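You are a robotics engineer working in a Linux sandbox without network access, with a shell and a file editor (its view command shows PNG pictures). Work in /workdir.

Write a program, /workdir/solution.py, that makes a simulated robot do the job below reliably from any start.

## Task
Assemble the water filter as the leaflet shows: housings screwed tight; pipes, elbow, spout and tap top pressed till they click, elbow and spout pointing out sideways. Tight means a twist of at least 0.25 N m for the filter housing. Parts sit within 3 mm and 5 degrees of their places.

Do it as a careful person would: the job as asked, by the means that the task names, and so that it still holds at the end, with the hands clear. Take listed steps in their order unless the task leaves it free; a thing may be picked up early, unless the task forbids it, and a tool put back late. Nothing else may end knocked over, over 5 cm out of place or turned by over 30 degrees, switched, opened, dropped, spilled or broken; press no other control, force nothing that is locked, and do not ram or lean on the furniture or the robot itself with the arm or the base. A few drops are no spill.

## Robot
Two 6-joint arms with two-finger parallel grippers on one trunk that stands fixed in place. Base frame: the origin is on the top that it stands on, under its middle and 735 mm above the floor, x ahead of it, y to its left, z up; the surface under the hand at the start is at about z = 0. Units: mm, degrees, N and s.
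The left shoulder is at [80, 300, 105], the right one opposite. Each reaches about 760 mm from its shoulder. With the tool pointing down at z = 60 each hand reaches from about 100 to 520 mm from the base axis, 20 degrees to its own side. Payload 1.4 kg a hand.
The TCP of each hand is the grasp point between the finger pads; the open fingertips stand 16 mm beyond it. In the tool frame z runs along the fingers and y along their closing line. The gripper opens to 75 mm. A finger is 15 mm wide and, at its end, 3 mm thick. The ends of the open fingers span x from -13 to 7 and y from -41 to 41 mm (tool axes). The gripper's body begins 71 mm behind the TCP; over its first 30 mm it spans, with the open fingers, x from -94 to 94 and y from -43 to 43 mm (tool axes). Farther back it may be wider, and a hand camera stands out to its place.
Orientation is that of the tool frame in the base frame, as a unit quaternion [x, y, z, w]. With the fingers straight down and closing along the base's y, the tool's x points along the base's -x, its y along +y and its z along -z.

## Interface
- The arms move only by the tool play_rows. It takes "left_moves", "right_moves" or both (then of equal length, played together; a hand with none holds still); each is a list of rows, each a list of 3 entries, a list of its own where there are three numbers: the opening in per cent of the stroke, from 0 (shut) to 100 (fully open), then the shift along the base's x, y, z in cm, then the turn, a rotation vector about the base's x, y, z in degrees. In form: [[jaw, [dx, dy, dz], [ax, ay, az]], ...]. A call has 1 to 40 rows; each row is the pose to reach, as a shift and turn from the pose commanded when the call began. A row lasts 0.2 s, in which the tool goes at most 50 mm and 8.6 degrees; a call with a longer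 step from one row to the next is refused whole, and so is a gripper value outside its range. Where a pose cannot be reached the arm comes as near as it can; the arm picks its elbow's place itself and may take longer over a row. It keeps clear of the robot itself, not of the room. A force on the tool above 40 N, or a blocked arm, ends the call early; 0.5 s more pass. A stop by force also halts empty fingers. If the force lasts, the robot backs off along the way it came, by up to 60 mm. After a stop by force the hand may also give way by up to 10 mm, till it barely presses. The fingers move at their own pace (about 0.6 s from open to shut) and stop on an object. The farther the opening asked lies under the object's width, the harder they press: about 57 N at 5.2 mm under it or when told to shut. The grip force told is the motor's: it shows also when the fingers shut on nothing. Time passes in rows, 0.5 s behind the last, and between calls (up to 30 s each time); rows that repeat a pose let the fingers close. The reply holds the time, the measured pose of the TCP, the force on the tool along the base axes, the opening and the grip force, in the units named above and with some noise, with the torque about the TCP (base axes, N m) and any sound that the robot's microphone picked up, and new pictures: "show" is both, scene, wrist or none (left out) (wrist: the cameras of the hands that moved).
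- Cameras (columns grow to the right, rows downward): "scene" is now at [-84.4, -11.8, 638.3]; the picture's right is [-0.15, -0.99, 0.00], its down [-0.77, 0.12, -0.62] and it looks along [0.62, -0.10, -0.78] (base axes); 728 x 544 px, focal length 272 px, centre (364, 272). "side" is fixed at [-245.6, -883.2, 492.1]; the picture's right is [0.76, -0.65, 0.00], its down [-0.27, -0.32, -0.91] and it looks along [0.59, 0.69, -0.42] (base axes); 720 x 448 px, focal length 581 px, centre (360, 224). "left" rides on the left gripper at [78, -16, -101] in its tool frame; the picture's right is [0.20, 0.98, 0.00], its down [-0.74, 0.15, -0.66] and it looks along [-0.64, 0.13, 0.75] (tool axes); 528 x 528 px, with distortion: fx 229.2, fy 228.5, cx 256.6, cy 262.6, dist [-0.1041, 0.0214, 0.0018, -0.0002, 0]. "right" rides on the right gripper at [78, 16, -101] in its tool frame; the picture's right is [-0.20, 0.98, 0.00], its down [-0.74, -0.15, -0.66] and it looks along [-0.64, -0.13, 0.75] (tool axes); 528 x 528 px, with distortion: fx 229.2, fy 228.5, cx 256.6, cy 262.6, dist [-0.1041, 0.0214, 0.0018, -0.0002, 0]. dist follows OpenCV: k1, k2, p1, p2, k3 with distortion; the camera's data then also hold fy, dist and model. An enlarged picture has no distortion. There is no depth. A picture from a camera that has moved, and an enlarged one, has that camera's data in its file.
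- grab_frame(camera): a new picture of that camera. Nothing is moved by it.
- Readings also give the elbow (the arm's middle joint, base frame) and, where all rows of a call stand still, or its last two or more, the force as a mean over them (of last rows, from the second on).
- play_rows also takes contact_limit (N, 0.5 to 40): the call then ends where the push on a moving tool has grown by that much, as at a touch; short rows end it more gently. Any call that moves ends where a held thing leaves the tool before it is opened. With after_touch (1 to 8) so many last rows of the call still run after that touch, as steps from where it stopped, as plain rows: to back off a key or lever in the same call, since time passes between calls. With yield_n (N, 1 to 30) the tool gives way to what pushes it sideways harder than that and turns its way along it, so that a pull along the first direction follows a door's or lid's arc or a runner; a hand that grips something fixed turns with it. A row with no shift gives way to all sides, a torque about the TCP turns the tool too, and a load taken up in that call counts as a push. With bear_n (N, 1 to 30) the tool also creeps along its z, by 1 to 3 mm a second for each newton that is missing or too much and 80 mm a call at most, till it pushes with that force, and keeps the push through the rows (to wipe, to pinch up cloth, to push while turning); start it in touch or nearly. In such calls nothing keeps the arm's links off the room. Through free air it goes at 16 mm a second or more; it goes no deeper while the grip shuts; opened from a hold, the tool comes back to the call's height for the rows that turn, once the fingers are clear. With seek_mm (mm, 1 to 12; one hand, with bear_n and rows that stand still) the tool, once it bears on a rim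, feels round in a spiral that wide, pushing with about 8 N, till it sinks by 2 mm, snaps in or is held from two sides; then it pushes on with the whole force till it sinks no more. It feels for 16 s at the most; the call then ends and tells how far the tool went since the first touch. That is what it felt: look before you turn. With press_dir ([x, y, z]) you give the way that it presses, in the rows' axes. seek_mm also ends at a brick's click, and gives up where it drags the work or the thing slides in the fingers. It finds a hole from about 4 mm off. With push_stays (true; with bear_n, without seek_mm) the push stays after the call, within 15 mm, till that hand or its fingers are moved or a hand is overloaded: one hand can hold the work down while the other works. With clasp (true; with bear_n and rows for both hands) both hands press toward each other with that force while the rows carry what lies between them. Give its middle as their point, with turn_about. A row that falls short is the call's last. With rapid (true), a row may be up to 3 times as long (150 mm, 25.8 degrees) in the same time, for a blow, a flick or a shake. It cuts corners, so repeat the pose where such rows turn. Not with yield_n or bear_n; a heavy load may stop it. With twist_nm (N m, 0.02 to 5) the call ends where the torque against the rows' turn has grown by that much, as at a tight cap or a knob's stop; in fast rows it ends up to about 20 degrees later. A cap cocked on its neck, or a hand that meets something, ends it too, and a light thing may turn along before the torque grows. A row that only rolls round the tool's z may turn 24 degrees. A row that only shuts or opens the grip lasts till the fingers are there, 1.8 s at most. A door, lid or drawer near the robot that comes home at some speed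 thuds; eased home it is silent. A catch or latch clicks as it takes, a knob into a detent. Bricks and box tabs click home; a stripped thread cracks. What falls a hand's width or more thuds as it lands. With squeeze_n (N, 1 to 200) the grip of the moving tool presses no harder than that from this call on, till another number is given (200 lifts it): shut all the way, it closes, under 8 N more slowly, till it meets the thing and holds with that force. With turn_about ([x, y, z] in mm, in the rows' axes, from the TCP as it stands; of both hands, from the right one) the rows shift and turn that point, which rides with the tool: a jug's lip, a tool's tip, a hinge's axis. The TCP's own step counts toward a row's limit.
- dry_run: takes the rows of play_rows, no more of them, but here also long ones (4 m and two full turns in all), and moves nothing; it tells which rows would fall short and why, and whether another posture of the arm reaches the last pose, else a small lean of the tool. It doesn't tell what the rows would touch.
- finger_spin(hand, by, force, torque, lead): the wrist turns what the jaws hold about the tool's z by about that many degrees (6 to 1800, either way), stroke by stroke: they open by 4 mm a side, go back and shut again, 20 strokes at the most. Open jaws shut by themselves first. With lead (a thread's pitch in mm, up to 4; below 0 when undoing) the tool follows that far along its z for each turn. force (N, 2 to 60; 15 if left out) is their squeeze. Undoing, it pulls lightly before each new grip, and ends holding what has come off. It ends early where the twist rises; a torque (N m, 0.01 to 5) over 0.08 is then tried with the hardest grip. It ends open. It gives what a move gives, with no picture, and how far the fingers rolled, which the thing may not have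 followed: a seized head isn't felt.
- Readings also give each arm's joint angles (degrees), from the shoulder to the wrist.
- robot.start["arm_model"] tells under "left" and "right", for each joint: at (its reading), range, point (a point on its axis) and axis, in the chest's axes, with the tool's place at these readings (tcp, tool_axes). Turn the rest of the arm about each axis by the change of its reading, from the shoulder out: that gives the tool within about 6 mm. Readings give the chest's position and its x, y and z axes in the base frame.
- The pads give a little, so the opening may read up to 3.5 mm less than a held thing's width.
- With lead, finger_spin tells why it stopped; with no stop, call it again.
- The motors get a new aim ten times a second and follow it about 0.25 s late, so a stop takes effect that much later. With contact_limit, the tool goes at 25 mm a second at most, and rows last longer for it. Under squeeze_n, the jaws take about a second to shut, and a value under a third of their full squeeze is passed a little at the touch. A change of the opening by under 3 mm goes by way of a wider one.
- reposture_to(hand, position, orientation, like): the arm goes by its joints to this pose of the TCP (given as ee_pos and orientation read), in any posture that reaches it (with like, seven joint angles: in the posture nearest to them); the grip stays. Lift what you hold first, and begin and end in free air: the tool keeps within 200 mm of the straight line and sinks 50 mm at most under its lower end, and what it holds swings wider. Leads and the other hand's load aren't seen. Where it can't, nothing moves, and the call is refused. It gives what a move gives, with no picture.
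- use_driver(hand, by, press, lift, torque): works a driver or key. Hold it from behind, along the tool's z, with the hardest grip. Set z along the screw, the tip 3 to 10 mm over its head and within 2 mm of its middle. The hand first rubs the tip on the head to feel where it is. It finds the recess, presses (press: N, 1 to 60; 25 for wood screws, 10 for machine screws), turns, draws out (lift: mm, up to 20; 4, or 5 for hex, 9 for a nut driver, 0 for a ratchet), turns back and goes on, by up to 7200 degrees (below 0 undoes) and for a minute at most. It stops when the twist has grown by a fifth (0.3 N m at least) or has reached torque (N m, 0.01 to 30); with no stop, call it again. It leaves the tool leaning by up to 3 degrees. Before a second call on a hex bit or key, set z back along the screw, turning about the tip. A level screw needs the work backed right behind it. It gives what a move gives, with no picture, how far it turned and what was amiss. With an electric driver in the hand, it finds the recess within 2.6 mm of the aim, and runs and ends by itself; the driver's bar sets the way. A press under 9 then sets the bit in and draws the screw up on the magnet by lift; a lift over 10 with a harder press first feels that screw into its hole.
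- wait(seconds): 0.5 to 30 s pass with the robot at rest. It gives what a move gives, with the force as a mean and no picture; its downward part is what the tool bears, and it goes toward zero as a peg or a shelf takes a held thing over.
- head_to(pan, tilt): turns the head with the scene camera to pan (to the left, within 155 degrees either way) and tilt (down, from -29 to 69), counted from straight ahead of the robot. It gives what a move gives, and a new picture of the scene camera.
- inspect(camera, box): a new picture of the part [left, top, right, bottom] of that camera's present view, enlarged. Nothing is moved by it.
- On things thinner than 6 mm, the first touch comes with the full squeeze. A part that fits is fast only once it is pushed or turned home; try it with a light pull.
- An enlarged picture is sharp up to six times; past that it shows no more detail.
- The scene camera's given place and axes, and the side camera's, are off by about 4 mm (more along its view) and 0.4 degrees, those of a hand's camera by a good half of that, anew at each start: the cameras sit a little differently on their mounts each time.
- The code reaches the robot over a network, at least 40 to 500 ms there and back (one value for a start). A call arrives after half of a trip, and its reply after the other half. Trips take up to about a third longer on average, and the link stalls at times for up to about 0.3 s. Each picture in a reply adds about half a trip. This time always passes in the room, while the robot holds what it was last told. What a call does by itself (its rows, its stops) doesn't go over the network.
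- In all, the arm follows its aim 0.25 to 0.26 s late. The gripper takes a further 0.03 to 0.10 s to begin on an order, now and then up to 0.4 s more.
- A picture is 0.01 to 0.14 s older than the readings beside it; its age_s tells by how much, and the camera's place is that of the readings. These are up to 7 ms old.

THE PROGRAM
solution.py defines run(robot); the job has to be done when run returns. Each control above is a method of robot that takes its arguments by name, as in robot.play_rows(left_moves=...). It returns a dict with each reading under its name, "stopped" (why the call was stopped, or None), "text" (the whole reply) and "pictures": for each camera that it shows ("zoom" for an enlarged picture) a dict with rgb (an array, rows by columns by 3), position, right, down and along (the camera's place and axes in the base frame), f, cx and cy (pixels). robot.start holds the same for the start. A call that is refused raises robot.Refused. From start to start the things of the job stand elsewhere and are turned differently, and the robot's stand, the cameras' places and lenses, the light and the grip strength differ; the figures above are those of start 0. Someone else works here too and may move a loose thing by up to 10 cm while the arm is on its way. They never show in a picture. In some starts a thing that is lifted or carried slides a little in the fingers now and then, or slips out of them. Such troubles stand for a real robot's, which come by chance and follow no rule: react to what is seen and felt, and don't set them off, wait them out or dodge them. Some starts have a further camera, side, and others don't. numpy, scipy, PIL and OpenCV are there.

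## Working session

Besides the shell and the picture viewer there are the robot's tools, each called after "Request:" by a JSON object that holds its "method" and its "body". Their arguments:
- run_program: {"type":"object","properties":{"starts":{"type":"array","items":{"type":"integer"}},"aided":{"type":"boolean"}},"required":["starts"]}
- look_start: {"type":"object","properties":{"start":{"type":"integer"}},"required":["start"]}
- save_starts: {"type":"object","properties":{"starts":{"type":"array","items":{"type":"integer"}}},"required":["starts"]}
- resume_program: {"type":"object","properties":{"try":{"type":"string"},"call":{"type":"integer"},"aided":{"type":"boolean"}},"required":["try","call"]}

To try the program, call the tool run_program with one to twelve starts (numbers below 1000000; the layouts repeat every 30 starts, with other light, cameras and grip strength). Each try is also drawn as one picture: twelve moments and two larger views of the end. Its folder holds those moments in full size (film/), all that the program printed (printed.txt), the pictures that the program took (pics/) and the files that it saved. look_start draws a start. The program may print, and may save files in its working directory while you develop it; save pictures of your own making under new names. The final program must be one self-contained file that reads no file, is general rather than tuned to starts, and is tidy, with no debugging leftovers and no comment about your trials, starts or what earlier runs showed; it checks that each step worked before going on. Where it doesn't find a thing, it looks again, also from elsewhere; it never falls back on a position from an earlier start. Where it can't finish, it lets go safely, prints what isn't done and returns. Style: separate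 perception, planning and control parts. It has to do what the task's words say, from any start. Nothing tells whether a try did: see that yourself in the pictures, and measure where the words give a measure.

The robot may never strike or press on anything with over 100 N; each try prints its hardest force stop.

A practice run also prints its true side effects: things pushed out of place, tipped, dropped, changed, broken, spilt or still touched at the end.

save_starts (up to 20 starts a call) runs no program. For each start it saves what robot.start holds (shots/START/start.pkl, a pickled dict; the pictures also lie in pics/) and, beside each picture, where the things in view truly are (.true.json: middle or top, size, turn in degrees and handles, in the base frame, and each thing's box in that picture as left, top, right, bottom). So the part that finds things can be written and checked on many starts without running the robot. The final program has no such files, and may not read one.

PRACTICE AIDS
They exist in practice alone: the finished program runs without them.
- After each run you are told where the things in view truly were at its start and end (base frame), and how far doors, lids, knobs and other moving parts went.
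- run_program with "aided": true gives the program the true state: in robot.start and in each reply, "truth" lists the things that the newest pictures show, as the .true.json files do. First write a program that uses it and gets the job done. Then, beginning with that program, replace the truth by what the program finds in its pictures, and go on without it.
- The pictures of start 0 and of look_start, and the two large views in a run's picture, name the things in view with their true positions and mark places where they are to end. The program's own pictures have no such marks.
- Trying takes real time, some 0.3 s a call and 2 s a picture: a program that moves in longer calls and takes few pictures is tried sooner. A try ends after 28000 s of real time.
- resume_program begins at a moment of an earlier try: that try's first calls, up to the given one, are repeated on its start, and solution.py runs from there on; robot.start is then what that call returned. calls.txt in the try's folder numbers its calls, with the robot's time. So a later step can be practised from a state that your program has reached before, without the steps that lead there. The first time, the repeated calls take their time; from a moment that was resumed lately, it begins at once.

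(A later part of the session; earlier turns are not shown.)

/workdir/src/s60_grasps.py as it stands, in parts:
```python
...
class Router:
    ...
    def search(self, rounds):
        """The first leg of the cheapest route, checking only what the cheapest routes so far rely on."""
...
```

```bash
cd /workdir; cat src/s90_job.py; cat exp/t2.py
```

```text
from s85_hands import *  #DEV

# ======================================================================================
# CONTROL, THE JOB: the leaflet's steps one after the other, and what to do when one goes wrong.
# ======================================================================================

TROUBLES_PER_STEP = 14
MOVES_PER_STEP = 40
LONGEST_JOB = 4500.0
HEAD_TILTS = (52.0, 45.0, 59.0)


class Job:
    def __init__(self, robot):
        self.hands = Hands(robot)
        self.arms, self.eyes = self.hands.arms, self.hands.eyes
        self.robot = robot
        self.failed_seatings, self.never_found, self.trouble, self.last_stop, self.searched = 0, 0, None, None, False

    @property
    def world(self):
        return self.eyes.world

    def begin(self, head_tilt):
        self.hands.rise()
        self.eyes.survey(self.eyes.first_survey(head_tilt))
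        for arm in self.arms.values():
            self.attempt(self.hands.calibrate, arm)
        all_found = lambda: not missing_parts(self.world, CLEAR)
        self.attempt(self.hands.search, Survey(self.world, self.eyes.head, False), [kind for kind, _ in STEPS], all_found)
        self.never_found = sum(missing_parts(self.world).values())
        return True

    def attempt(self, action, *arguments):
        """Returns what the action returns, or None after trouble."""
        try:
            return action(*arguments)
        except (Trouble, self.robot.Refused) as trouble:
            log(" TROUBLE", trouble, now())  #DEV
            self.trouble = trouble
            return None

    def look_round(self):
        for arm in self.arms.values():
            self.hands.park(arm)
        self.eyes.survey(on_base=True)

    # ---- choosing what to carry ----

    def find(self, kind):
        """Searches till a loose part of a kind is seen clearly. Once the whole table has been searched, one that
        shows faintly even from close by will do."""
        world, hands = self.world, self.hands
        found = lambda: world.loose(kind, CLEAR)
        for part in world.loose(kind):
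            if part.doubt != CLEAR and part.misses > 1:
                world.refute(part)
        if not found():
            hands.verify([kind])
        for _ in range(2):
            if not found() and not (self.searched and world.loose(kind)):
                self.look_round()
                hands.search(Survey(world, self.eyes.head, True), [kind], found)
                self.searched = True
            if world.loose(kind):
                return
            world.refuted = [entry for entry in world.refuted if entry[0] is not kind]
            world.parts = [part for part in world.parts if part.doubt == CLEAR]
        raise Trouble(f"no {kind.name} is to be found")

    def cheapest(self, choices, slack):
        """Of some parts with their goals, the one that is easiest to carry, with its goal and its first leg."""
        routes = [(part, goal, Router(self.world, self.arms, part, goal, slack=slack).best()) for part, goal in choices]
        cost = lambda part, _, leg: leg.cost + 8.0 * (part.doubt + len(self.world.burdens(part))) + 4.0 * part.misses
        return min((route for route in routes if route[2] is not None), default=None, key=lambda route: cost(*route))

    def unburdened(self, route, slack):
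        """A part is first freed of what lies on it and, if it is hard to see or to take, of what lies against it."""
        part, world = route[0], self.world
        on_top = [(near, None) for near in world.burdens(part) if part not in world.burdens(near)]
        freeing = self.cheapest(on_top, slack) or self.cheapest(on_top, slack + 2.0)
        if freeing is not None:
            log("  burden", freeing[0].kind.name, freeing[0].middle)  #DEV
            return freeing
        if part.doubt == UNCLEAR or part.misses > 1:
            freeing = self.cheapest([(near, None) for near in world.touching(part)], slack)
            if freeing is not None:
                part.doubt, part.misses = min(part.doubt, UNCHECKED), 0
                return freeing
        return route

    def choose(self, kind, target):
        """The part to carry next, where to (None: out of the way), and the first leg. The margins are cut only
        as far as need be."""
        world = self.world
        intruders = world.intruders(kind, target)
        if not intruders:
            self.find(kind)
        choices = [(part, target if part.kind is kind else None) for part in intruders[:1] or world.loose(kind)]
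        for slack in (0.0, 2.0, 4.0):
            route = self.cheapest(choices, slack)
            if route is not None:
                return self.unburdened(route, slack)
            for blocker in (blocker for choice in choices if slack for blocker in blockers(world, self.arms, *choice, slack)):
                route = self.cheapest([(blocker, None)], 0.0) or self.cheapest([(blocker, None)], slack)
                log("  blocker", blocker.kind.name, blocker.middle, slack, route is not None)  #DEV
                if route is not None:
                    return route
        world.shunned = []
        for part, _ in choices:
            self.hands.examine(self.hands.nearest_arm(part.middle), part)
        raise Trouble(f"there is no way to bring the {kind.name} to its place")

    def onward(self, goal):
        """The next leg for the part in the hand, as it truly lies in the fingers."""
        hands, legs = self.hands, []
        router = lambda goal, slack: Router(self.world, self.arms, hands.held, goal, hands.holding(), slack=slack)
        for slack in (1.5, 3.0, 4.5):
            legs += filter(None, [router(goal, slack).best()])
            if legs and (legs[-1].final or goal is None):
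                return legs[-1]
        if legs or goal is not None:
            return legs[0] if legs else self.onward(None)
        leg = router(None, 1.5).set_down_anyhow(hands.holder.hand)
        log("  anyhow", leg and leg.cost)  #DEV
        if leg is None:
            raise Trouble(f"there is nowhere to put the {hands.held.kind.name}")
        return leg

    # ---- one step of the leaflet ----

    def carry(self, kind, place):
        """Carries a part one leg nearer to the place."""
        hands, world = self.hands, self.world
        if hands.held is None:
            part, goal, leg = self.choose(kind, world.base @ place)
            if self.last_stop is not None and goal is not None and leg.cost > self.last_stop.cost - 2.0:
                world.shunned.append(self.last_stop.target @ self.last_stop.T)
            self.last_stop, self.failed_seatings = None, 0
            hands.pick(part, hands.approach(part, leg, goal))
        else:
            seen = hands.seems_held(SLIPPED_GRIP)
            goal = place if seen and hands.held.kind is kind and self.failed_seatings < 2 else None
        if not hands.check_held():
            raise Trouble(f"the {kind.name} has slipped out of the fingers")
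        part, leg = hands.held, self.onward(None if goal is None else world.base @ place)
        log("  onward", leg.cost, "final" if leg.final else "stop", leg.target[:3, 3], leg.target[2, :3])  #DEV
        self.failed_seatings += 1
        self.last_stop = None if leg.final or goal is None else leg
        with hands.shunning(leg.target @ leg.T):
            if not leg.seated:
                return hands.put_down(leg)
            hands.seat(leg)
        if leg.final:
            part.place = pose(hands.place[:3, :3], place[:3, 3])
        hands.let_go()

    def confirm(self, part):
        """Looks whether a part sits in its place, from a second side if need be. If not, it counts as loose again."""
        arm = min(self.arms.values(), key=lambda arm: norm(arm.tool[:3, 3] - part.middle))
        self.hands.calibration.loosen_base((1.5, 1.5, 0.3), (0.2, 0.2, 0.5))
        if part.kind.finish == "click":
            well, seen = self.points_right(part) if part.kind in POINTERS else (True, None)
        else:
            well, seen = self.eyes.sits_well(arm, part) if norm(arm.tool[:3, 3] - part.middle) < 200.0 else (False, None)
            if not well and self.hands.view_from_elsewhere(arm, part, [arm.eye]):
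                well, seen = self.eyes.sits_well(arm, part)
        part.finished = well
        if not well:
            part.place = None
            if seen is None:
                self.world.parts.remove(part)
            else:
                part.T = seen
            raise Trouble(f"the {part.kind.name} does not sit in its place")

    def points_right(self, part):
        """Whether a part that has clicked points where it should, unless two looks from above deny it; and its pose."""
        hands, angles = self.hands, []
        from_low = lambda eye: ramp(unit(eye - part.middle)[2], 0.9, 0.5)
        for arm in self.arms.values():
            hands.park(arm)
        for view in hands.witnesses(part.kind, part.T, from_low, True, [hands.nearest_arm(part.middle)] * 2):
            angles += [angle for angle in [self.eyes.turned_by(view, part)] if angle is not None]
            if len(angles) == 2 or (angles and abs(angles[0]) < 3.0 * DEG):
                break
        astray = len(angles) == 2 and abs(np.mean(angles)) > 5.0 * DEG and np.ptp(angles) < abs(np.mean(angles))
        return not astray, part.T @ turn(2, np.mean(angles or 0.0))

    def occupant(self, kind, place):
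        return next((part for part in self.world.parts if part.kind is kind and part.place is not None
                     and norm(part.place[:3, 3] - place[:3, 3]) < 5.0), None)

    def advance(self, kind, place):
        """Does the next thing that a step needs."""
        part = self.occupant(kind, place)
        if part is None:
            self.carry(kind, place)
        elif kind is HOUSING:
            self.hands.screw(part)
        else:
            self.confirm(part)
        return True

    def recover(self):
        """After trouble: gets the hands clear, and takes stock."""
        hands = self.hands
        for arm in self.arms.values():
            arm.synchronise()
        if hands.check_held() and hands.place is not None:
            if hands.holder.clicked():
                hands.held.place = hands.place
                hands.let_go()
            elif norm(hands.offset()[:2]) < 15.0 and hands.offset()[2] < hands.held.kind.hover:
                hands.withdraw(hands.held.kind.hover)
        hands.place = None
        self.failed_seatings += isinstance(self.trouble, Misfit)
        self.look_round()
        if hands.held is None:
            self.account_for_parts()
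        return True

    def account_for_parts(self):
        """Searches for parts that have gone missing: they might lie in the way."""
        missing = lambda: sum(missing_parts(self.world).values())
        allowed, self.never_found = self.never_found, missing()
        if missing() > allowed:
            self.hands.search(Survey(self.world, self.eyes.head, True), list(missing_parts(self.world)), lambda: missing() <= allowed)
            self.never_found = missing()

    def fit(self, kind, place):
        """Does one step of the leaflet. Returns whether it is done."""
        troubles, self.world.shunned, self.last_stop, self.searched = 0, [], None, False
        for _ in range(MOVES_PER_STEP):
            if not self.attempt(self.advance, kind, place):
                troubles += 1
                self.attempt(self.recover)
            part = self.occupant(kind, place)
            if part is not None and part.finished:
                return True
            if troubles == TROUBLES_PER_STEP or max(arm.time for arm in self.arms.values()) > LONGEST_JOB:
                break
        return False

    def leave(self):
        """Puts down what is held, and takes both hands out of the way."""
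        hands = self.hands
        for _ in range(3):
            if hands.check_held():
                self.attempt(lambda: hands.put_down(self.onward(None)))
        if hands.held is not None:
            self.attempt(hands.let_go)
        for arm in self.arms.values():
            self.attempt(hands.park, arm)


def run(robot):
    job, left = Job(robot), list(STEPS)
    if any(job.attempt(job.begin, tilt) for tilt in HEAD_TILTS):
        while left and job.fit(*left[0]):
            left.pop(0)
        job.leave()
    if left:
        print(f"Stopped because {job.trouble}. Not fitted: " + ", ".join(kind.name for kind, _ in left))
    else:
        print("The water filter is assembled.")
import ctypes, fcntl, random, traceback
ctypes.CDLL('libc.so.6').mallopt(-3, 1 << 20)
_survey = Eyes.survey
def _locked(self, *a, **k):
    files = [open(f'/tmp/survey{i}.lock', 'w') for i in range(4)]
    for f in files:
        try: fcntl.flock(f, fcntl.LOCK_EX | fcntl.LOCK_NB); break
        except OSError: pass
    else: fcntl.flock(random.choice(files), fcntl.LOCK_EX)
    try: return _survey(self, *a, **k)
    finally: [f.close() for f in files]
Eyes.survey = _locked
def things(tap):
    t = tap.truth
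    if t is None: return []
    if isinstance(t, dict): t = t.get('things', None) or sum([v['things'] if isinstance(v, dict) else v for v in t.values() if isinstance(v, (dict, list))], [])
    return [e for e in t if isinstance(e, dict) and 'centre' in e]
def verdict(job, tap):
    seen = {}
    for x in (-130, 0, 135):
        job.eyes.scene_zoom(apply(job.world.base, np.array(list(itertools.product((x - 45, x + 45), (-70, 60), (0, 110))))))
        seen.update({(e['name'], tuple(e['centre'])): e for e in things(tap)})
    base = [e for e in seen.values() if e['name'] == 'filter base']
    if not base: return log('no truth', str(tap.truth)[:300])
    B = pose(position=base[0]['centre']) @ turn(2, base[0]['yaw'] * DEG)
    log('TRUTH base', base[0]['centre'], base[0]['yaw'], base[0]['tilt'], '|', ' | '.join(f"{e['name'].split()[-1][:5]} {apply(inverse(B), np.array(e['centre'])).round().astype(int).tolist()} y{wrap((e['yaw'] - base[0]['yaw']) * DEG) / DEG:.0f} t{e['tilt']}" for e in sorted(seen.values(), key=lambda e: e['name']) if e is not base[0]))
def run(robot):
    tap = Tap(robot); job = Job(tap); job.begin(52.0)
    steps(job, tap, ORDER)
def steps(job, tap, order):
    failed, t0 = [], tap.time
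    for k in order:
        kind, place = STEPS[k]
        log("STEP", k, kind.name, now()); checkpoint(job, globals())
        tap.deadline = min(tap.time + (520 if kind in (HOUSING, ELBOW, SPOUT) or k == 0 else 300), t0 + 2500)
        try: done = job.fit(kind, place)
        except TimeoutError: done = False
        except Exception: done = False; log(traceback.format_exc())
        if not done:
            failed.append(k); log("FAILED", k); tap.deadline = tap.time + 90
            try: job.leave()
            except Exception: log(traceback.format_exc()); break
            if len(failed) > 2 or tap.time > t0 + 2500: break
    tap.deadline = 1e9
    job.leave(); verdict(job, tap)
    log("END", now()); print('failed', failed, 'last', k)
ORDER=range(18)
```

```bash
cd /workdir; sed -n 1,270p src/s85_hands.py
```

```text
from s80_eyes import *  #DEV

# ======================================================================================
# CONTROL, THE SKILLS: moving about, taking, seating, pressing and screwing.
# ======================================================================================

# Where a part is tried, one try after the other: millimetres away from the hand's camera, and across.
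TRIES = [(0.0, 0.0)] * 3 + [(1.6, 0.0), (-1.6, 0.0), (0.0, 1.4), (0.0, -1.4)]


class Misfit(Trouble):
    """A part does not go into its place the way it is held."""


class Hands:
    """Both arms at work. One part at most is held: held is the part, grip its pose in the camera's frame,
    place where it is being seated, in the frame of the base or else of the board's holders."""

    def __init__(self, robot):
        self.calibration, self.random = Calibration(), np.random.default_rng(0)
        self.arms = {hand: Arm(robot, hand, self.calibration) for hand in HANDS}
        self.eyes = Eyes(robot, self.arms, self.calibration)
        self.sightings = dict.fromkeys(HANDS, 0)
        self.held = self.holder = self.grip = self.width = self.back = self.place = self.on_base = self.slack = None

    @property
    def world(self):
        return self.eyes.world

    # ---- moving about ----

    def pathfinder(self, arm, opening=None):
        load = apply(self.grip_in_tool(), self.held.kind.hull) if arm is self.holder else np.zeros((0, 3))
        opening = arm.width if opening is None else max(opening, arm.width)
        carried = [] if self.holder in (None, arm) else [self.held.kind.body.moved(self.held_pose())]
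        return Pathfinder(Surroundings(self.world, self.arms, arm.hand, more=carried), opening, load, self.random)

    def go_to_any(self, arm, postures, opening=None):
        """Moves an arm through free air to the first of some postures that has a free way. Returns whether any has."""
        pathfinder = self.pathfinder(arm, opening)
        path = next(filter(None, (pathfinder.path(arm.q, q) for q in postures[:4])), None)
        if path is not None:
            arm.travel(path, opening)
        return path is not None

    def go(self, arm, q, opening=None):
        self.make_way(arm)
        if not self.go_to_any(arm, [q], opening):
            raise Trouble(f"there is no free way for the {arm.hand} arm")

    def make_way(self, arm):
        self.park(self.arms[other(arm.hand)])

    def park(self, arm):
        if np.abs(arm.q - PARKED).max() > 4 * DEG:
            if not self.go_to_any(arm, [PARKED]):
                arm.slide(lifted(arm.tool, 30.0 * EZ))
                if not self.go_to_any(arm, [PARKED]):
                    raise Trouble(f"there is no free way back for the {arm.hand} arm")
            arm.synchronise(PARKED)

    def rise(self):
        """From the starting posture to the parked one, before anything is known of the table."""
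        for arm in self.arms.values():
            raised = arm.q.copy()
            raised[1] = -15 * DEG
            arm.travel([raised, PARKED])
            arm.synchronise(PARKED)

    def view_base(self, arm):
        """Looks at the base from the posture that teaches the most about it and about the arm."""
        world, hand = self.world, arm.hand
        self.make_way(arm)
        aim = apply(world.base, np.array([self.random.uniform(-60, 60), 0.0, 20.0]))
        distances = (270, 360) if self.sightings[hand] < 2 else (220, 330)
        postures = self.pathfinder(arm).viewpoints(aim, distances, world.screens(base=False), 40.0)[0][:30]
        costs = [np.linalg.slogdet(self.calibration.expect(hand, (q, np.zeros(6)), aim)[1])[1] + 1.5 * np.abs(q - arm.q).max()
                 for q in postures]
        self.sightings[hand] += 1
        if self.go_to_any(arm, postures[np.argsort(costs)]) and not self.eyes.sight_base(arm, self.eyes.wrist_view(arm)):
            self.sightings[hand] -= 0.75
            raise Trouble("the base is not where it was")

    def calibrate(self, arm):
        """Gets an arm ready for work: the other one out of its way, and its own errors known."""
        self.make_way(arm)
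        while not self.is_calibrated(arm):
            self.view_base(arm)

    def is_calibrated(self, arm):
        return self.sightings[arm.hand] >= 6

    def nearest_arm(self, point):
        return min(self.arms.values(), key=lambda arm: norm(ARM_FOOT[arm.hand] - point) - 150.0 * self.is_calibrated(arm))

    def view_from_elsewhere(self, arm, part, earlier):
        """Brings the hand's camera to where it sees a part from another side than from some earlier places.
        Returns whether there is such a place."""
        self.calibrate(arm)
        for distances in ((130 + 0.6 * part.kind.shape.reach, 220), (190, 330)):
            postures, eyes = self.pathfinder(arm).viewpoints(part.middle, distances, self.world.screens([part]), 30.0)
            novelty = np.min([angle_between(eyes - part.middle, eye - part.middle) for eye in earlier], 0)
            costs = 0.3 * np.abs(postures - arm.q).max(1) - np.minimum(novelty, 50 * DEG)
            if self.go_to_any(arm, postures[np.argsort(costs)]):
                return True
        return False

    def examine(self, arm, part, at_hand=False):
        """Looks at a loose part from close by, and from further sides till it shows clearly. at_hand: the first look
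        is from where the hand is. Returns whether the part is there; if not, it is struck off."""
        eyes, looks = [arm.eye], []
        for count in range(3):
            if (count or not at_hand) and not self.view_from_elsewhere(arm, part, eyes):
                break
            eyes.append(arm.eye)
            looks += filter(None, [self.eyes.sight_part(arm, part)])
            if looks and (looks[-1][0] > 0.95 or sum(not clarity for clarity, _ in looks) == 2):
                break
        clarity, T = max(looks, key=lambda look: look[0], default=(1.0 - part.doubt, part.T))
        log("   examined", part.kind.name, [c for c, _ in looks], "moved", apply(T, part.kind.shape.middle) - part.middle, part.kind.apart(T, part.T)[1] / DEG)  #DEV
        if clarity < 0.95 and 2 * sum(not clarity for clarity, _ in looks) > len(looks):
            self.world.refute(part)
            return False
        part.T, part.doubt = T, CLEAR if clarity > 0.95 else UNCLEAR
        return True

    def witnesses(self, kind, T, penalty, by_head, arms):
        """Enlarged views of a part at a socket, aligned with that socket: from the head, then from some free arms.
        penalty: for a camera's place, by how much it is the wrong one; from 1 on it is of no use."""
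        world, eyes = self.world, self.eyes
        middle, radius = apply(T, 0.8 * kind.shape.middle), max(80.0, kind.shape.reach + 30.0)
        holder = eyes.close_screens(self.holder) if self.holder else []
        screens = holder + world.screens([part for part in world.standing() if part.kind is kind])
        cost = lambda eye: penalty(eye) + hidden_cost(kind, T, eye, screens)
        aligned = lambda view: eyes.align(view, world.over_base(T[:3, 3]), T[:3, 3], [kind.shape.opaque.moved(T).grown(2.0)])
        log("   head cost", cost(eyes.head.eye))  #DEV
        if by_head and cost(eyes.head.eye) < 0.7:
            view = eyes.scene_zoom(middle + 0.7 * radius * np.array(list(itertools.product((-1, 1), repeat=3))))
            view.screens = holder or view.screens
            if aligned(view):
                yield view
        for arm in filter(self.is_calibrated, arms):
            postures, places = self.pathfinder(arm).viewpoints(middle, (radius + 130.0, 420.0), [], 25.0)
            costs = np.array([cost(eye) for eye in places[:50]])
            order = np.argsort(costs + 0.12 * np.abs(postures[:50] - arm.q).max(1))
            log("   hand costs", np.sort(costs)[:4])  #DEV
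            if self.go_to_any(arm, postures[order[costs[order] < 1.0]]):
                view = eyes.wrist_view(arm, middle, radius)
                view.screens = eyes.finger_screens(arm) + holder
                self.park(arm)
                if aligned(view):
                    yield view

    def verify(self, kinds):
        """Examines the faint sightings of some kinds."""
        for part in self.world.loose():
            if part.doubt == UNCHECKED and part.kind in kinds:
                self.examine(self.nearest_arm(part.middle), part)

    def search(self, survey, kinds, found):
        """Looks with the hands' cameras where the head sees badly, till parts of some kinds are found."""
        self.verify(kinds)
        while not found() and survey.worth_while():
            aim = survey.next_aim()
            arm = self.nearest_arm(aim)
            self.calibrate(arm)
            postures, eyes = self.pathfinder(arm).viewpoints(aim, (200, 300), [], 50.0)
            if self.go_to_any(arm, postures[survey.best_eyes(aim, eyes[:25])]):
                view = self.eyes.wrist_view(arm, aim, 170.0)
                survey.seen(view)
                known = list(self.world.parts)
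                Finder([view], self.world, survey.on_base).add_missing()
                for part in self.world.loose():
                    part.doubt = part.doubt if part in known else UNCHECKED
                log("  search", aim, "missing", [k.name for k in missing_parts(self.world, CLEAR)], show("search", view, [Outline(view, p.kind.shape, p.T, self.world.screens([p]), 6) for p in self.world.loose()]), now())  #DEV
                self.verify(kinds)

    # ---- taking and leaving ----

    def grip_in_tool(self):
        return self.calibration.mount(self.holder.hand) @ self.grip

    def held_pose(self):
        return self.holder.camera_frame @ self.grip

    def tool_for(self, T):
        """The tool's pose that brings the held part to T."""
        return T @ inverse(self.grip_in_tool())

    def holding(self):
        return self.holder.hand, inverse(self.grip_in_tool()), self.width, self.back

    def approach(self, part, leg, place):
        """Looks at the part from close by and plans anew, till the hand stands before the grasp of the plan."""
        for _ in range(4):
            arm = self.arms[leg.hand]
            self.calibrate(arm)
            stand_off = leg.source @ leg.T @ shift(z=-leg.back)
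            log("  leg", leg.hand, leg.cost, "final" if leg.final else "stop", "tilt", round(angle_between(stand_off[:3, 2], -EZ) / DEG), ">", round(angle_between((leg.target @ leg.T)[:3, 2], -EZ) / DEG), "w", leg.width, "at", part.middle, now())  #DEV
            with self.shunning(leg.source @ leg.T):
                self.go(arm, arm.joints_for(stand_off), float(opening_for(leg.width)))
            before = arm.q
            if not self.examine(arm, part, at_hand=True):
                raise Trouble(f"the {part.kind.name} is not where it was")
            routers = (Router(self.world, self.arms, part, place, favour=(arm.hand, before), slack=leg.slack + more) for more in (0.0, 1.5))
            leg = next(filter(None, (router.best() for router in routers)), None)
            if leg is None:
                raise Trouble(f"the {part.kind.name} cannot be brought to its place")
            blind = np.abs(arm.q - before).max() > 1.0 * DEG
            if leg.hand == arm.hand and (blind or row_load(arm.tool, leg.source @ leg.T @ shift(z=-leg.back)) < 2.2):
                break
        return leg

    @contextlib.contextmanager
    def shunning(self, tool):
        """If what is done within goes wrong, later plans keep away from this pose of the tool."""
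        try:
            yield
        except Trouble:
            self.world.shunned.append(tool)
            raise

    def reach(self, arm, grasp, back, opening):
        """Puts the open fingers round a thing."""
        grasp, brushing = Surroundings(self.world, self.arms, arm.hand).above_floor(grasp, opening)
        stand_off = grasp @ shift(z=-back)
        if row_load(arm.tool, stand_off) > 0.3 or abs(opening - arm.opening) > 2.0:
            self.go(arm, arm.joints_for(stand_off), opening)
        miss = arm.home_in(grasp, -back * grasp[:3, 2], not brushing)
        if 1.8 < norm(miss[:3]) < 7.0 and not brushing:
            miss = arm.glide(grasp, -10.0 * grasp[:3, 2])
        if norm(miss[:2]) > 4.5 or abs(miss[2]) > (7.0 if brushing else 4.5):
            arm.slide(stand_off)
            raise Trouble("the fingers met something on their way")

    def close(self, arm, width, back):
        """Shuts the fingers on a thing of a known width."""
        opening = arm.opening
        arm.grip(0.0)
        log("   gripped", arm.width, "of", width)  #DEV
        if not -4.5 < arm.width - width < 3.0:
            arm.grip(opening)
            arm.slide(arm.tool @ shift(z=-back))
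            raise Trouble("the fingers did not close on the part")

    def pick(self, part, leg):
        arm = self.arms[leg.hand]
        part.misses += 1
        with self.shunning(leg.source @ leg.T):
            self.reach(arm, leg.source @ leg.T, leg.back, float(opening_for(leg.width)))
            self.close(arm, leg.width, leg.back)
            grip = inverse(arm.tool) @ leg.source
            grip[1, 3] = inverse(leg.T)[1, 3]
            self.held, self.holder, self.width, self.back, part.held = part, arm, leg.width, leg.back, True
            self.grip, arm.heard, arm.payload = inverse(self.calibration.mount(arm.hand)) @ grip, [], part.kind.weight
            arm.slide(lifted(arm.tool, leg.lift), 90.0)
            self.look_at_held(FRESH_GRIP)
        part.misses, part.doubt = 0, CLEAR

    def check_held(self):
        """Gives the held part up for lost if the fingers have shut on nothing."""
        if self.held is not None and self.holder.width < 0.4 * self.width:
            log("  LOST", self.held.kind.name, self.holder.width)  #DEV
            self.world.parts.remove(self.held)
            self.forget_held()
        return self.held is not None

    def forget_held(self):
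        self.held.held, self.holder.payload = False, 0.0
        self.held = self.holder = self.place = None
```

```bash
cd /workdir; sed -n 271,510p src/s85_hands.py
```

```text
    def look_at_held(self, looseness, radius=None):
        arm, kind = self.holder, self.held.kind
        if not self.check_held():
            raise Trouble(f"the {kind.name} has slipped out of the fingers")
        centre = apply(self.held_pose(), kind.shape.middle * (0.5 if radius else 1.0))
        view = self.eyes.wrist_view(arm, centre, radius or kind.shape.reach + 20.0)
        grip = self.eyes.sight_held(arm, view, kind, self.grip, looseness)
        if grip is None:
            raise Trouble(f"the {kind.name} is not to be seen in the fingers")
        self.grip = grip
        return view

    def seems_held(self, looseness):
        """Looks at the held part. Returns whether it was seen."""
        with contextlib.suppress(Trouble):
            return self.look_at_held(looseness) is not None
        return False

    def let_go(self):
        arm, part = self.holder, self.held
        snapped = part.place is not None and part.kind.finish == "click"
        if snapped:
            self.push(3.0, 0.0)
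        else:
            arm.relax()
        part.T = self.held_pose()
        part.T = self.world.settled(part) if part.place is None else self.world.base @ part.place
        self.forget_held()
        arm.grip(float(opening_for(self.width)))
        arm.slide(arm.tool @ shift(z=-self.back), 90.0)
        if snapped and not arm.clicked():
            part.place = None
            raise Trouble(f"the {part.kind.name} has come loose again")

    def put_down(self, leg):
        arm = self.holder
        self.go(arm, arm.joints_for(self.tool_for(lifted(leg.target, leg.rise))))
        if not self.seems_held(FRESH_GRIP) and self.held is None:
            raise Trouble("the part has slipped out of the fingers")
        around = Surroundings(self.world, self.arms, arm.hand)
        arm.home_in(around.above_floor(self.tool_for(leg.target), opening_for(self.width))[0], 0.7 * leg.rise, False)
        self.let_go()

    # ---- seating ----

    @property
    def fixture(self):
        return self.world.fixture(self.on_base)

    def offset(self):
        """Where the held part's mouth is, from its place and in the fixture's axes."""
        return apply(inverse(self.fixture), self.held_pose()[:3, 3]) - self.place[:3, 3]

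    def over_place(self, height, aside=np.zeros(3)):
        return self.tool_for(self.fixture @ lifted(self.place, aside + height * EZ))

    def hover(self, height, run_up, aside=np.zeros(3)):
        """Brings the held part exactly over its place."""
        for allowed in (3.0, 3.0, 6.0):
            if norm(self.holder.glide(self.over_place(height, aside), run_up * EZ)[:3]) < allowed:
                return
        raise Trouble(f"the {self.held.kind.name} does not come to stand over its place")

    def cross_check(self, view, by_head, by_hand):
        """One camera tells distances poorly: fits the held part again, with a second view besides the hand's own."""
        kind, T, free = self.held.kind, self.held_pose(), self.arms[other(self.holder.hand)]
        same_side = lambda eye: ramp(angle_between(eye - T[:3, 3], view.eye - T[:3, 3]), 50 * DEG, 18 * DEG)
        for second in self.witnesses(kind, T, same_side, by_head, [free] * by_hand):
            grip = self.eyes.sight_held_twice(self.holder, [view, second], kind, self.grip)
            if grip is not None:
                self.grip = grip
                return

    def look_at_place(self, looseness):
        """Sees the held part and its place in one picture, which it returns."""
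        world, kind = self.world, self.held.kind
        view = self.look_at_held(looseness, 85.0)
        screens = [kind.shape.opaque.moved(self.held_pose())]
        if not self.eyes.sight_fixture(self.holder, view, self.on_base, screens):
            raise Trouble(f"the place for the {kind.name} is not to be seen")
        for below in world.standing() if kind is GUIDE else ():
            if below.kind in CARTRIDGES and below.place is not None and norm((below.place - self.place)[:2, 3]) < 5.0:
                share, T = self.eyes.sight_near(view, below, (1.2, 1.2, 0.6), 0.5, screens=screens)
                top = apply(inverse(world.base) @ T, 90.5 * EZ)
                log("   support", share, top - below.place[:3, 3], show("support", view, [Outline(view, below.kind.shape, T, screens)]))  #DEV
                if share > 0.3:
                    self.place = pose(self.place[:3, :3], top)
        log("  at", self.offset())  #DEV
        around = Surroundings(world, self.arms, self.holder.hand, slack=max(3.0, self.slack + 1.0))
        tools = np.array([self.over_place(height) for height in (0.0 if kind.finish == "click" else kind.drop, kind.entry + 13.0)])
        if around.solve(tools)[1].min() < 2.0 * DEG or around.hand_gaps(tools, self.width).min() < -0.5:
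            raise Trouble(f"the {kind.name} has moved in the fingers")
        return view

    def seat(self, leg):
        """Lowers the held part into a place; at the end of its route, a part that clicks is pressed home."""
        arm, kind = self.holder, self.held.kind
        upright = kind.twins[-1] if leg.target[2, 2] < 0 else np.eye(4)
        self.on_base, self.slack = self.world.over_base(leg.target[:3, 3]), leg.slack
        self.place, self.grip = inverse(self.fixture) @ leg.target @ upright, self.grip @ upright
        # A spare socket may stand higher than the part's own.
        entry = kind.entry + (3.0 if self.on_base and not leg.final else 0.0)
        self.go(arm, arm.joints_for(self.over_place(kind.hover + entry - kind.entry)))
        self.look_at_place(FRESH_GRIP)
        if kind is HOUSING:
            self.hover(kind.hover - 3.0, 5.0)
            arm.slide(self.over_place(entry + 14.0))
        away = unit((self.place[:3, 3] - apply(inverse(self.fixture), arm.eye)) * (1.0, 1.0, 0.0))
        for count, (beyond, across) in enumerate(TRIES):
            aside = beyond * away + across * np.cross(EZ, away)
            self.hover(entry + 5.0, 8.0, aside)
            view = self.look_at_place(KNOWN_GRIP)
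            self.cross_check(view, by_head=count == 1 or (kind.finish == "click" and count != 2),
                             by_hand=count in (1, 2) or (leg.final and kind in POINTERS))
            arm.glide(self.over_place(kind.entry - 3.5, aside), (entry - kind.entry + 9.0) * EZ, free=False)
            self.calibration.loosen_base((0.7, 0.7, 0.2), (0.1, 0.1, 0.2))
            log("  entered", self.offset(), "of", kind.entry)  #DEV
            for _ in range(2):
                astray = (aside - self.offset()) * (1.0, 1.0, 0.0)
                if self.offset()[2] > kind.entry - 2.5 and norm(astray) < 4.0:
                    self.push(3.5, 1.0, astray)
            entered = self.offset()[2] < kind.entry - 2.5 and norm(self.offset()[:2]) < 6.0
            if entered and (self.press() if leg.final and kind.finish == "click" else self.sink()):
                return
            self.withdraw(entry + 11.0)
        raise Misfit(f"the {kind.name} does not go in")

    def withdraw(self, height):
        """Takes the held part straight up to a height over its place."""
        self.holder.relax()
        self.holder.slide(lifted(self.holder.tool, (height - self.offset()[2]) * self.fixture[:3, 2]))

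    def lower(self, height):
        if self.offset()[2] > height + 1.5:
            self.holder.slide(lifted(self.holder.tool, (height - self.offset()[2]) * self.fixture[:3, 2]), 25.0)
            log("  down", self.offset())  #DEV

    def push(self, force, depth, aside=np.zeros(3)):
        """Pushes the held part down with a force, following it by a depth, and sideways by a small shift.
        Returns how far it sank."""
        down, aside = -self.fixture[:3, 2], self.fixture[:3, :3] @ aside
        load, step = force * down + aside * min(1.0, 1.5 / (norm(aside) + 1e-9)), depth * down + aside
        step = self.holder.bear(np.r_[load, 0, 0, 0], self.held_pose()[:3, 3], np.r_[step, 0, 0, 0])
        log("  push", force, self.offset(), "read", np.array(self.holder.reply[self.holder.hand + "_wrist_force"]), self.holder.width)  #DEV
        return step[:3] @ down

    def sink(self):
        """Takes a part that has entered its place as far down as it goes easily. Returns whether that is far enough."""
        kind = self.held.kind
        self.lower({HOUSING: kind.drop - 2.0, GUIDE: 1.0}.get(kind, kind.drop - 0.5 if kind.finish else 0.0))
        for _ in range(8):
            if self.offset()[2] < kind.drop + (-1.0 if kind is HOUSING else 1.0) or self.push(3.0 if kind is SPOUT else 5.0, 1.5) < 0.5:
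                break
        return self.offset()[2] < kind.drop + 1.0

    def press(self):
        """Presses a part that has entered its place. Returns whether it clicked."""
        self.lower(1.0)
        for force in (5.0, 9.0, 14.0, 20.0, 26.0):
            astray = norm(self.offset()[:2]) > 7.0 or self.offset()[2] < -7.0
            if not self.holder.clicked() and not astray:
                self.push(force, np.clip(self.offset()[2], 0.5, 2.0))
        return self.holder.clicked()

    # ---- screwing ----

    def screw(self, part):
        """Turns a housing clockwise, stroke by stroke, till it is tight."""
        stroke = Stroke(self.world, self.arms, part)
        if stroke.cost >= NEVER:
            raise Trouble("no hand can turn the housing")
        arm = self.arms[stroke.hand]
        log("  stroke", stroke.hand, stroke.cost, stroke.angle / DEG, "tilt", angle_between(stroke.T[:3, 2], -EZ) / DEG, "z", stroke.T[2, 3])  #DEV
        self.calibrate(arm)
        self.go(arm, arm.joints_for(part.T @ stroke.T @ shift(z=-stroke.back)), FULL_OPENING)
        if not self.eyes.sight_base(arm, self.eyes.wrist_view(arm, part.middle, 110.0)):
            self.view_base(arm)
            self.go(arm, arm.joints_for(part.T @ stroke.T @ shift(z=-stroke.back)), FULL_OPENING)
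        frame, full = part.T, THREAD_TURNS * 2 * math.pi
        with self.shunning(frame @ stroke.T):
            self.reach(arm, frame @ stroke.T, stroke.back, FULL_OPENING)
            stalls = 0
            # Short of the thread's end, one firm stroke may be the arm's own friction: it takes three in a row.
            while stalls < (1 if part.wound > full - 8.0 * DEG else 3) and part.wound < 1.4 * full:
                self.close(arm, stroke.width, stroke.back)
                start = arm.tool
                firm, angle = self.wind(arm, frame, stroke.angle, full - part.wound)
                stalls = firm * (1 + stalls * (angle < 10.0 * DEG))
                part.wound += angle
                frame = recentred(frame, start, arm.tool)
                log("  wound", part.wound / DEG, firm, "axis", frame[:3, 3] - part.T[:3, 3], now())  #DEV
                arm.grip(FULL_OPENING)
                arm.follow(frame @ turn(2, np.linspace(-angle, 0.0, 3 + int(abs(angle) / (7 * DEG)))[1:]) @ stroke.T)
            self.calibration.loosen_base((3.0, 3.0, 0.3), (0.2, 0.2, 1.5))
            part.finished = stalls > 0 and part.wound > 0.85 * full
            arm.slide(frame @ stroke.T @ shift(z=-stroke.back), 90.0)
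            if not stalls:
                part.place, part.wound = None, 0.0
            if not part.finished:
                raise Trouble("the housing jams before it is down" if stalls else "the housing does not take the thread")
        self.view_base(arm)

    def wind(self, arm, frame, stroke, to_go):
        """Turns the gripped housing piece by piece, each from where the hand has truly got to, so as not to drag
        the base. to_go: the turn after which it should grow tight. Returns whether it is firm, and the turn made."""
        start, point, axis = arm.tool, apply(frame, 100.0 * EZ), frame[:3, 2]
        turned = lambda: -difference(arm.tool, start)[3:] @ axis
        for _ in range(20):
            before = turned()
            piece = min(stroke - before, np.clip(to_go - before - 10 * DEG, 14 * DEG, 42 * DEG))
            if piece < 4 * DEG:
                break
            angles = np.linspace(0.0, piece, 5 + int(piece / (14 * DEG)))[1:]
            moves = frame @ turn(2, -angles) @ shift(z=-THREAD_PITCH * angles / (2 * math.pi)) @ inverse(frame)
            try:
                arm.follow(moves @ arm.tool, twist_nm=0.3)
                resisted = turned() < before + piece - 1.5 * DEG
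                log("   turn", turned() / DEG, "lag", (before + piece - turned()) / DEG, np.array(arm.reply[arm.hand + "_ft_torque"]), arm.width)  #DEV
            except Stopped:
                resisted = True
            if resisted and self.stands_twist(arm, point, axis):
                return True, turned()
        return False, turned()

    def stands_twist(self, arm, point, axis):
        """Twists the gripped housing ever harder, to over twice what tight means. Returns whether it holds."""
        for twist in (0.3, 0.45, 0.6):
            step = arm.bear(np.r_[0, 0, 0, -twist * axis], point, np.r_[0, 0, 0, -0.3 * DEG * axis])
            log("   twist", twist, step[:3], step[3:] / DEG, np.array(arm.reply[arm.hand + "_ft_torque"]), arm.width)  #DEV
        arm.relax()
        return -step[3:] @ axis < 1.6 * DEG
```

```bash
cd /workdir; for k in housi spout elbow link tap trim top seal white black orang; do echo -n "$k: "; grep -h "TWICE $k" runs/019_*/log.txt runs/020_*/log.txt | python3 -c "
import sys,re
v=[]
for l in sys.stdin:
    m=re.search(r'(\d\.\d+) (\d\.\d+) along',l)
    if m: v.append((float(m[1]),float(m[2])))
print(len(v), sorted(round(min(a),2) for a in v)[:40])"; done; grep -h "TWICE spout" runs/020_*/log.txt | cut -c1-170 | head -70
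```

```text
housi: 6 [0.13, 0.16, 0.21, 0.24, 0.26, 0.27]
spout: 34 [0.1, 0.1, 0.15, 0.15, 0.21, 0.26, 0.27, 0.27, 0.28, 0.33, 0.35, 0.35, 0.37, 0.38, 0.39, 0.39, 0.39, 0.4, 0.4, 0.4, 0.41, 0.41, 0.41, 0.42, 0.43, 0.44, 0.45, 0.46, 0.47, 0.47, 0.47, 0.48, 0.48, 0.5]
elbow: 19 [0.32, 0.38, 0.43, 0.44, 0.49, 0.49, 0.55, 0.59, 0.59, 0.62, 0.62, 0.63, 0.63, 0.63, 0.63, 0.64, 0.65, 0.66, 0.66]
link: 4 [0.25, 0.32, 0.39, 0.53]
tap: 3 [0.19, 0.3, 0.31]
trim: 6 [0.41, 0.46, 0.48, 0.53, 0.55, 0.57]
top: 8 [0.15, 0.18, 0.22, 0.34, 0.35, 0.36, 0.45, 0.58]
seal: 4 [0.2, 0.64, 0.66, 0.67]
white: 5 [0.02, 0.13, 0.53, 0.62, 0.72]
black: 4 [0.52, 0.57, 0.63, 0.65]
orang: 11 [0.01, 0.01, 0.41, 0.43, 0.45, 0.46, 0.47, 0.58, 0.68, 0.68, 0.7]
   TWICE spout 0.39 0.28 along -0.09 [1.52 -2.90 1.68] [-3.76 -2.57 -3.41] #43
   TWICE spout 0.38 0.43 along -1.72 [-0.61 -0.23 1.95] [-0.19 0.66 0.79] #56
   TWICE spout 0.41 0.57 along -1.41 [-0.11 -1.37 0.43] [-0.57 0.03 1.47] #71
   TWICE spout 0.39 0.41 along -0.47 [0.80 -0.39 0.16] [0.85 -0.70 0.51] #68
   TWICE spout 0.40 0.49 along 0.70 [0.32 1.03 -0.68] [1.15 1.69 -2.87] #81
   TWICE spout 0.57 0.26 along -0.44 [-0.39 -0.17 0.14] [-0.09 0.08 -0.52] #42
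   TWICE spout 0.50 0.40 along -0.09 [-0.20 0.08 -0.07] [0.13 0.30 1.30] #45
   TWICE spout 0.43 0.27 along -4.28 [5.53 -2.70 3.84] [-0.91 -0.64 -0.03] #79
   TWICE spout 0.52 0.10 along 3.83 [5.05 -3.40 -4.22] [-1.15 -2.03 0.22] #82
   TWICE spout 0.45 0.21 along 0.02 [7.75 0.10 -0.60] [0.06 -2.76 0.01] #85
   TWICE spout 0.51 0.10 along 1.86 [8.97 -0.45 -2.33] [-0.15 -3.74 -0.01] #88
   TWICE spout 0.50 0.33 along 0.32 [8.77 4.39 -0.78] [1.57 -3.59 0.39] #91
   TWICE spout 0.52 0.15 along 0.29 [1.55 -2.36 -0.37] [-0.79 -0.79 0.09] #94
   TWICE spout 0.46 0.15 along 0.05 [-6.00 -3.10 0.32] [-1.13 2.27 -0.40] #97
   TWICE spout 0.55 0.47 along 0.41 [0.18 0.23 -0.35] [-0.28 0.60 1.65] #100
   TWICE spout 0.55 0.50 along 0.19 [-0.00 0.12 -0.30] [-0.25 0.68 1.75] #103
   TWICE spout 0.44 0.49 along -0.92 [-0.02 -0.97 0.18] [0.14 -0.22 -0.70] #159
   TWICE spout 0.27 0.57 along -1.88 [1.12 -1.52 0.37] [0.82 -0.27 2.81] #38
   TWICE spout 0.46 0.49 along -0.69 [-1.05 0.16 -0.54] [0.08 2.76 1.50] #51
   TWICE spout 0.40 0.50 along 0.89 [0.48 0.51 -0.60] [-0.64 0.92 -0.82] #57
   TWICE spout 0.39 0.50 along -0.43 [0.28 0.28 0.29] [-0.09 1.19 -1.97] #53
   TWICE spout 0.39 0.52 along -0.30 [0.36 0.02 -0.09] [0.01 -0.49 -0.14] #56
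   TWICE spout 0.54 0.47 along 0.83 [0.20 -0.03 -0.81] [0.02 -0.04 -1.19] #87
   TWICE spout 0.42 0.53 along -2.27 [-0.23 -2.54 0.16] [-1.07 0.11 0.33] #55
   TWICE spout 0.49 0.45 along 3.84 [0.86 0.43 -4.17] [-0.03 -1.60 0.16] #66
   TWICE spout 0.50 0.41 along 0.75 [0.56 -0.22 -0.74] [-1.20 1.28 0.75] #76
   TWICE spout 0.54 0.47 along -1.07 [-1.16 -0.24 0.11] [-0.22 1.04 1.01] #79
   TWICE spout 0.49 0.48 along -0.64 [-0.47 -0.69 -0.20] [-1.07 0.70 2.46] #106
   TWICE spout 0.52 0.43 along -0.78 [-0.48 0.86 -0.15] [1.68 1.06 2.38] #52
   TWICE spout 0.41 0.44 along -1.91 [-1.39 1.57 0.13] [0.95 0.64 0.56] #64
   TWICE spout 0.37 0.48 along -3.19 [-3.36 -0.18 0.34] [-0.16 2.09 0.77] #55
   TWICE spout 0.35 0.40 along -0.03 [-0.30 -0.48 -0.34] [-0.42 1.31 7.84] #61
```

```bash
cd /workdir; grep -n "def fit_pose" -A42 src/s30_vision.py; grep -n "def quality" -A16 src/s30_vision.py; grep -n "def search" -A22 src/s30_vision.py; grep -n "def information" -A8 src/*.py;  grep -n "def nudged" -A6 src/s10*.py
```

```text
282:def fit_pose(T, outlines_at, expected, firmness, widths=(6.0, 3.0, 1.5, 1.0), blur=np.zeros((6, 6))):
283-    """Moves the pose T till the outlines that it gives lie on edges, held toward the expected pose.
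284-    Returns the pose and the information that the pictures gave, which is limited by the covariance blur."""
285-    gained = np.zeros((6, 6))
286-    for width in widths:
287-        terms = []
288-        for outline in outlines_at(T):
289-            if len(outline) > 3:
290-                slopes = np.c_[outline.pull, np.cross(outline.points - T[:3, 3], outline.pull)]
291-                terms.append((slopes, outline.weights) + outline.edges(int(2.5 * width) + 2))
292-        if not terms:
293-            break
294-        slopes, weights, offsets, trust = (np.concatenate(v) for v in zip(*terms))
295-        rows, columns = np.nonzero(trust > 0.02)
296-        offsets, trust = offsets[rows, columns], trust[rows, columns]
297-        step, away = np.zeros(6), difference(T, expected)
298-        for sigma in width * np.array([1.0, 1.0, 0.8, 0.8, 0.65, 0.65]):
299-            belief = trust * np.exp(-0.5 * ((offsets - (slopes @ step)[rows]) / sigma) ** 2)
300-            total = np.bincount(rows, belief, len(slopes))
301-            aim = np.bincount(rows, belief * offsets, len(slopes)) / (total + 1e-9)
302-            weighted = slopes.T * (weights * total / (total + 0.15) / (2.0 * sigma) ** 2)
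303-            weighted = np.linalg.solve(np.eye(6) + weighted @ slopes @ blur, weighted)
304-            gained = weighted @ slopes
305-            step = np.linalg.solve(gained + firmness, weighted @ aim - firmness @ away)
306-        T = nudged(T, step)
307-    return T, gained
255:    def search(self, shifts, maps):
256-        """The score on a view's edge maps for each shift (pixels) of the whole outline."""
257-        if len(self) < 4:
258-            return np.zeros(len(shifts))
259-        bins = np.round(np.arctan2(self.normals[:, 1], self.normals[:, 0]) / math.pi * BINS).astype(np.int32) % BINS
260-        width, height = self.view.size
261-        x, y = (np.round(self.pixels[:, k]).astype(np.int32) + np.round(shifts[:, k, None]).astype(np.int32)
262-                for k in (0, 1))
263-        found = maps.reshape(-1)[(bins * height + y.clip(0, height - 1)) * width + x.clip(0, width - 1)]
264-        found[(x < 0) | (x >= width) | (y < 0) | (y >= height)] = 60
265-        return self.rate(found) / 255
266-
267-
268-def information(shift_mm, turn_deg, axes=np.eye(3)):
269-    """Inverse covariance of a pose step from standard deviations along and about the given axes."""
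270-    out = np.zeros((6, 6))
271-    out[:3, :3] = axes @ np.diag(np.broadcast_to(shift_mm, 3).astype(float) ** -2) @ axes.T
272-    out[3:, 3:] = axes @ np.diag((np.broadcast_to(turn_deg, 3) * DEG) ** -2) @ axes.T
273-    return out
274-
275-
276-def depth_blur(view, point, share):
277-    """The covariance of an error in the distance of a point, as a share of it, which a picture cannot reveal."""
src/s30_vision.py:268:def information(shift_mm, turn_deg, axes=np.eye(3)):
src/s30_vision.py-269-    """Inverse covariance of a pose step from standard deviations along and about the given axes."""
src/s30_vision.py-270-    out = np.zeros((6, 6))
src/s30_vision.py-271-    out[:3, :3] = axes @ np.diag(np.broadcast_to(shift_mm, 3).astype(float) ** -2) @ axes.T
src/s30_vision.py-272-    out[3:, 3:] = axes @ np.diag((np.broadcast_to(turn_deg, 3) * DEG) ** -2) @ axes.T
src/s30_vision.py-273-    return out
src/s30_vision.py-274-
src/s30_vision.py-275-
src/s30_vision.py-276-def depth_blur(view, point, share):
75:def nudged(T, step):
76-    """The pose shifted by step[:3] and turned about its own origin by step[3:], in outer axes."""
77-    return pose(exp_rotation(step[3:]) @ T[:3, :3], T[:3, 3] + step[:3])
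78-
79-
80-def difference(A, B):
81-    """The step with nudged(B, step) == A."""
```

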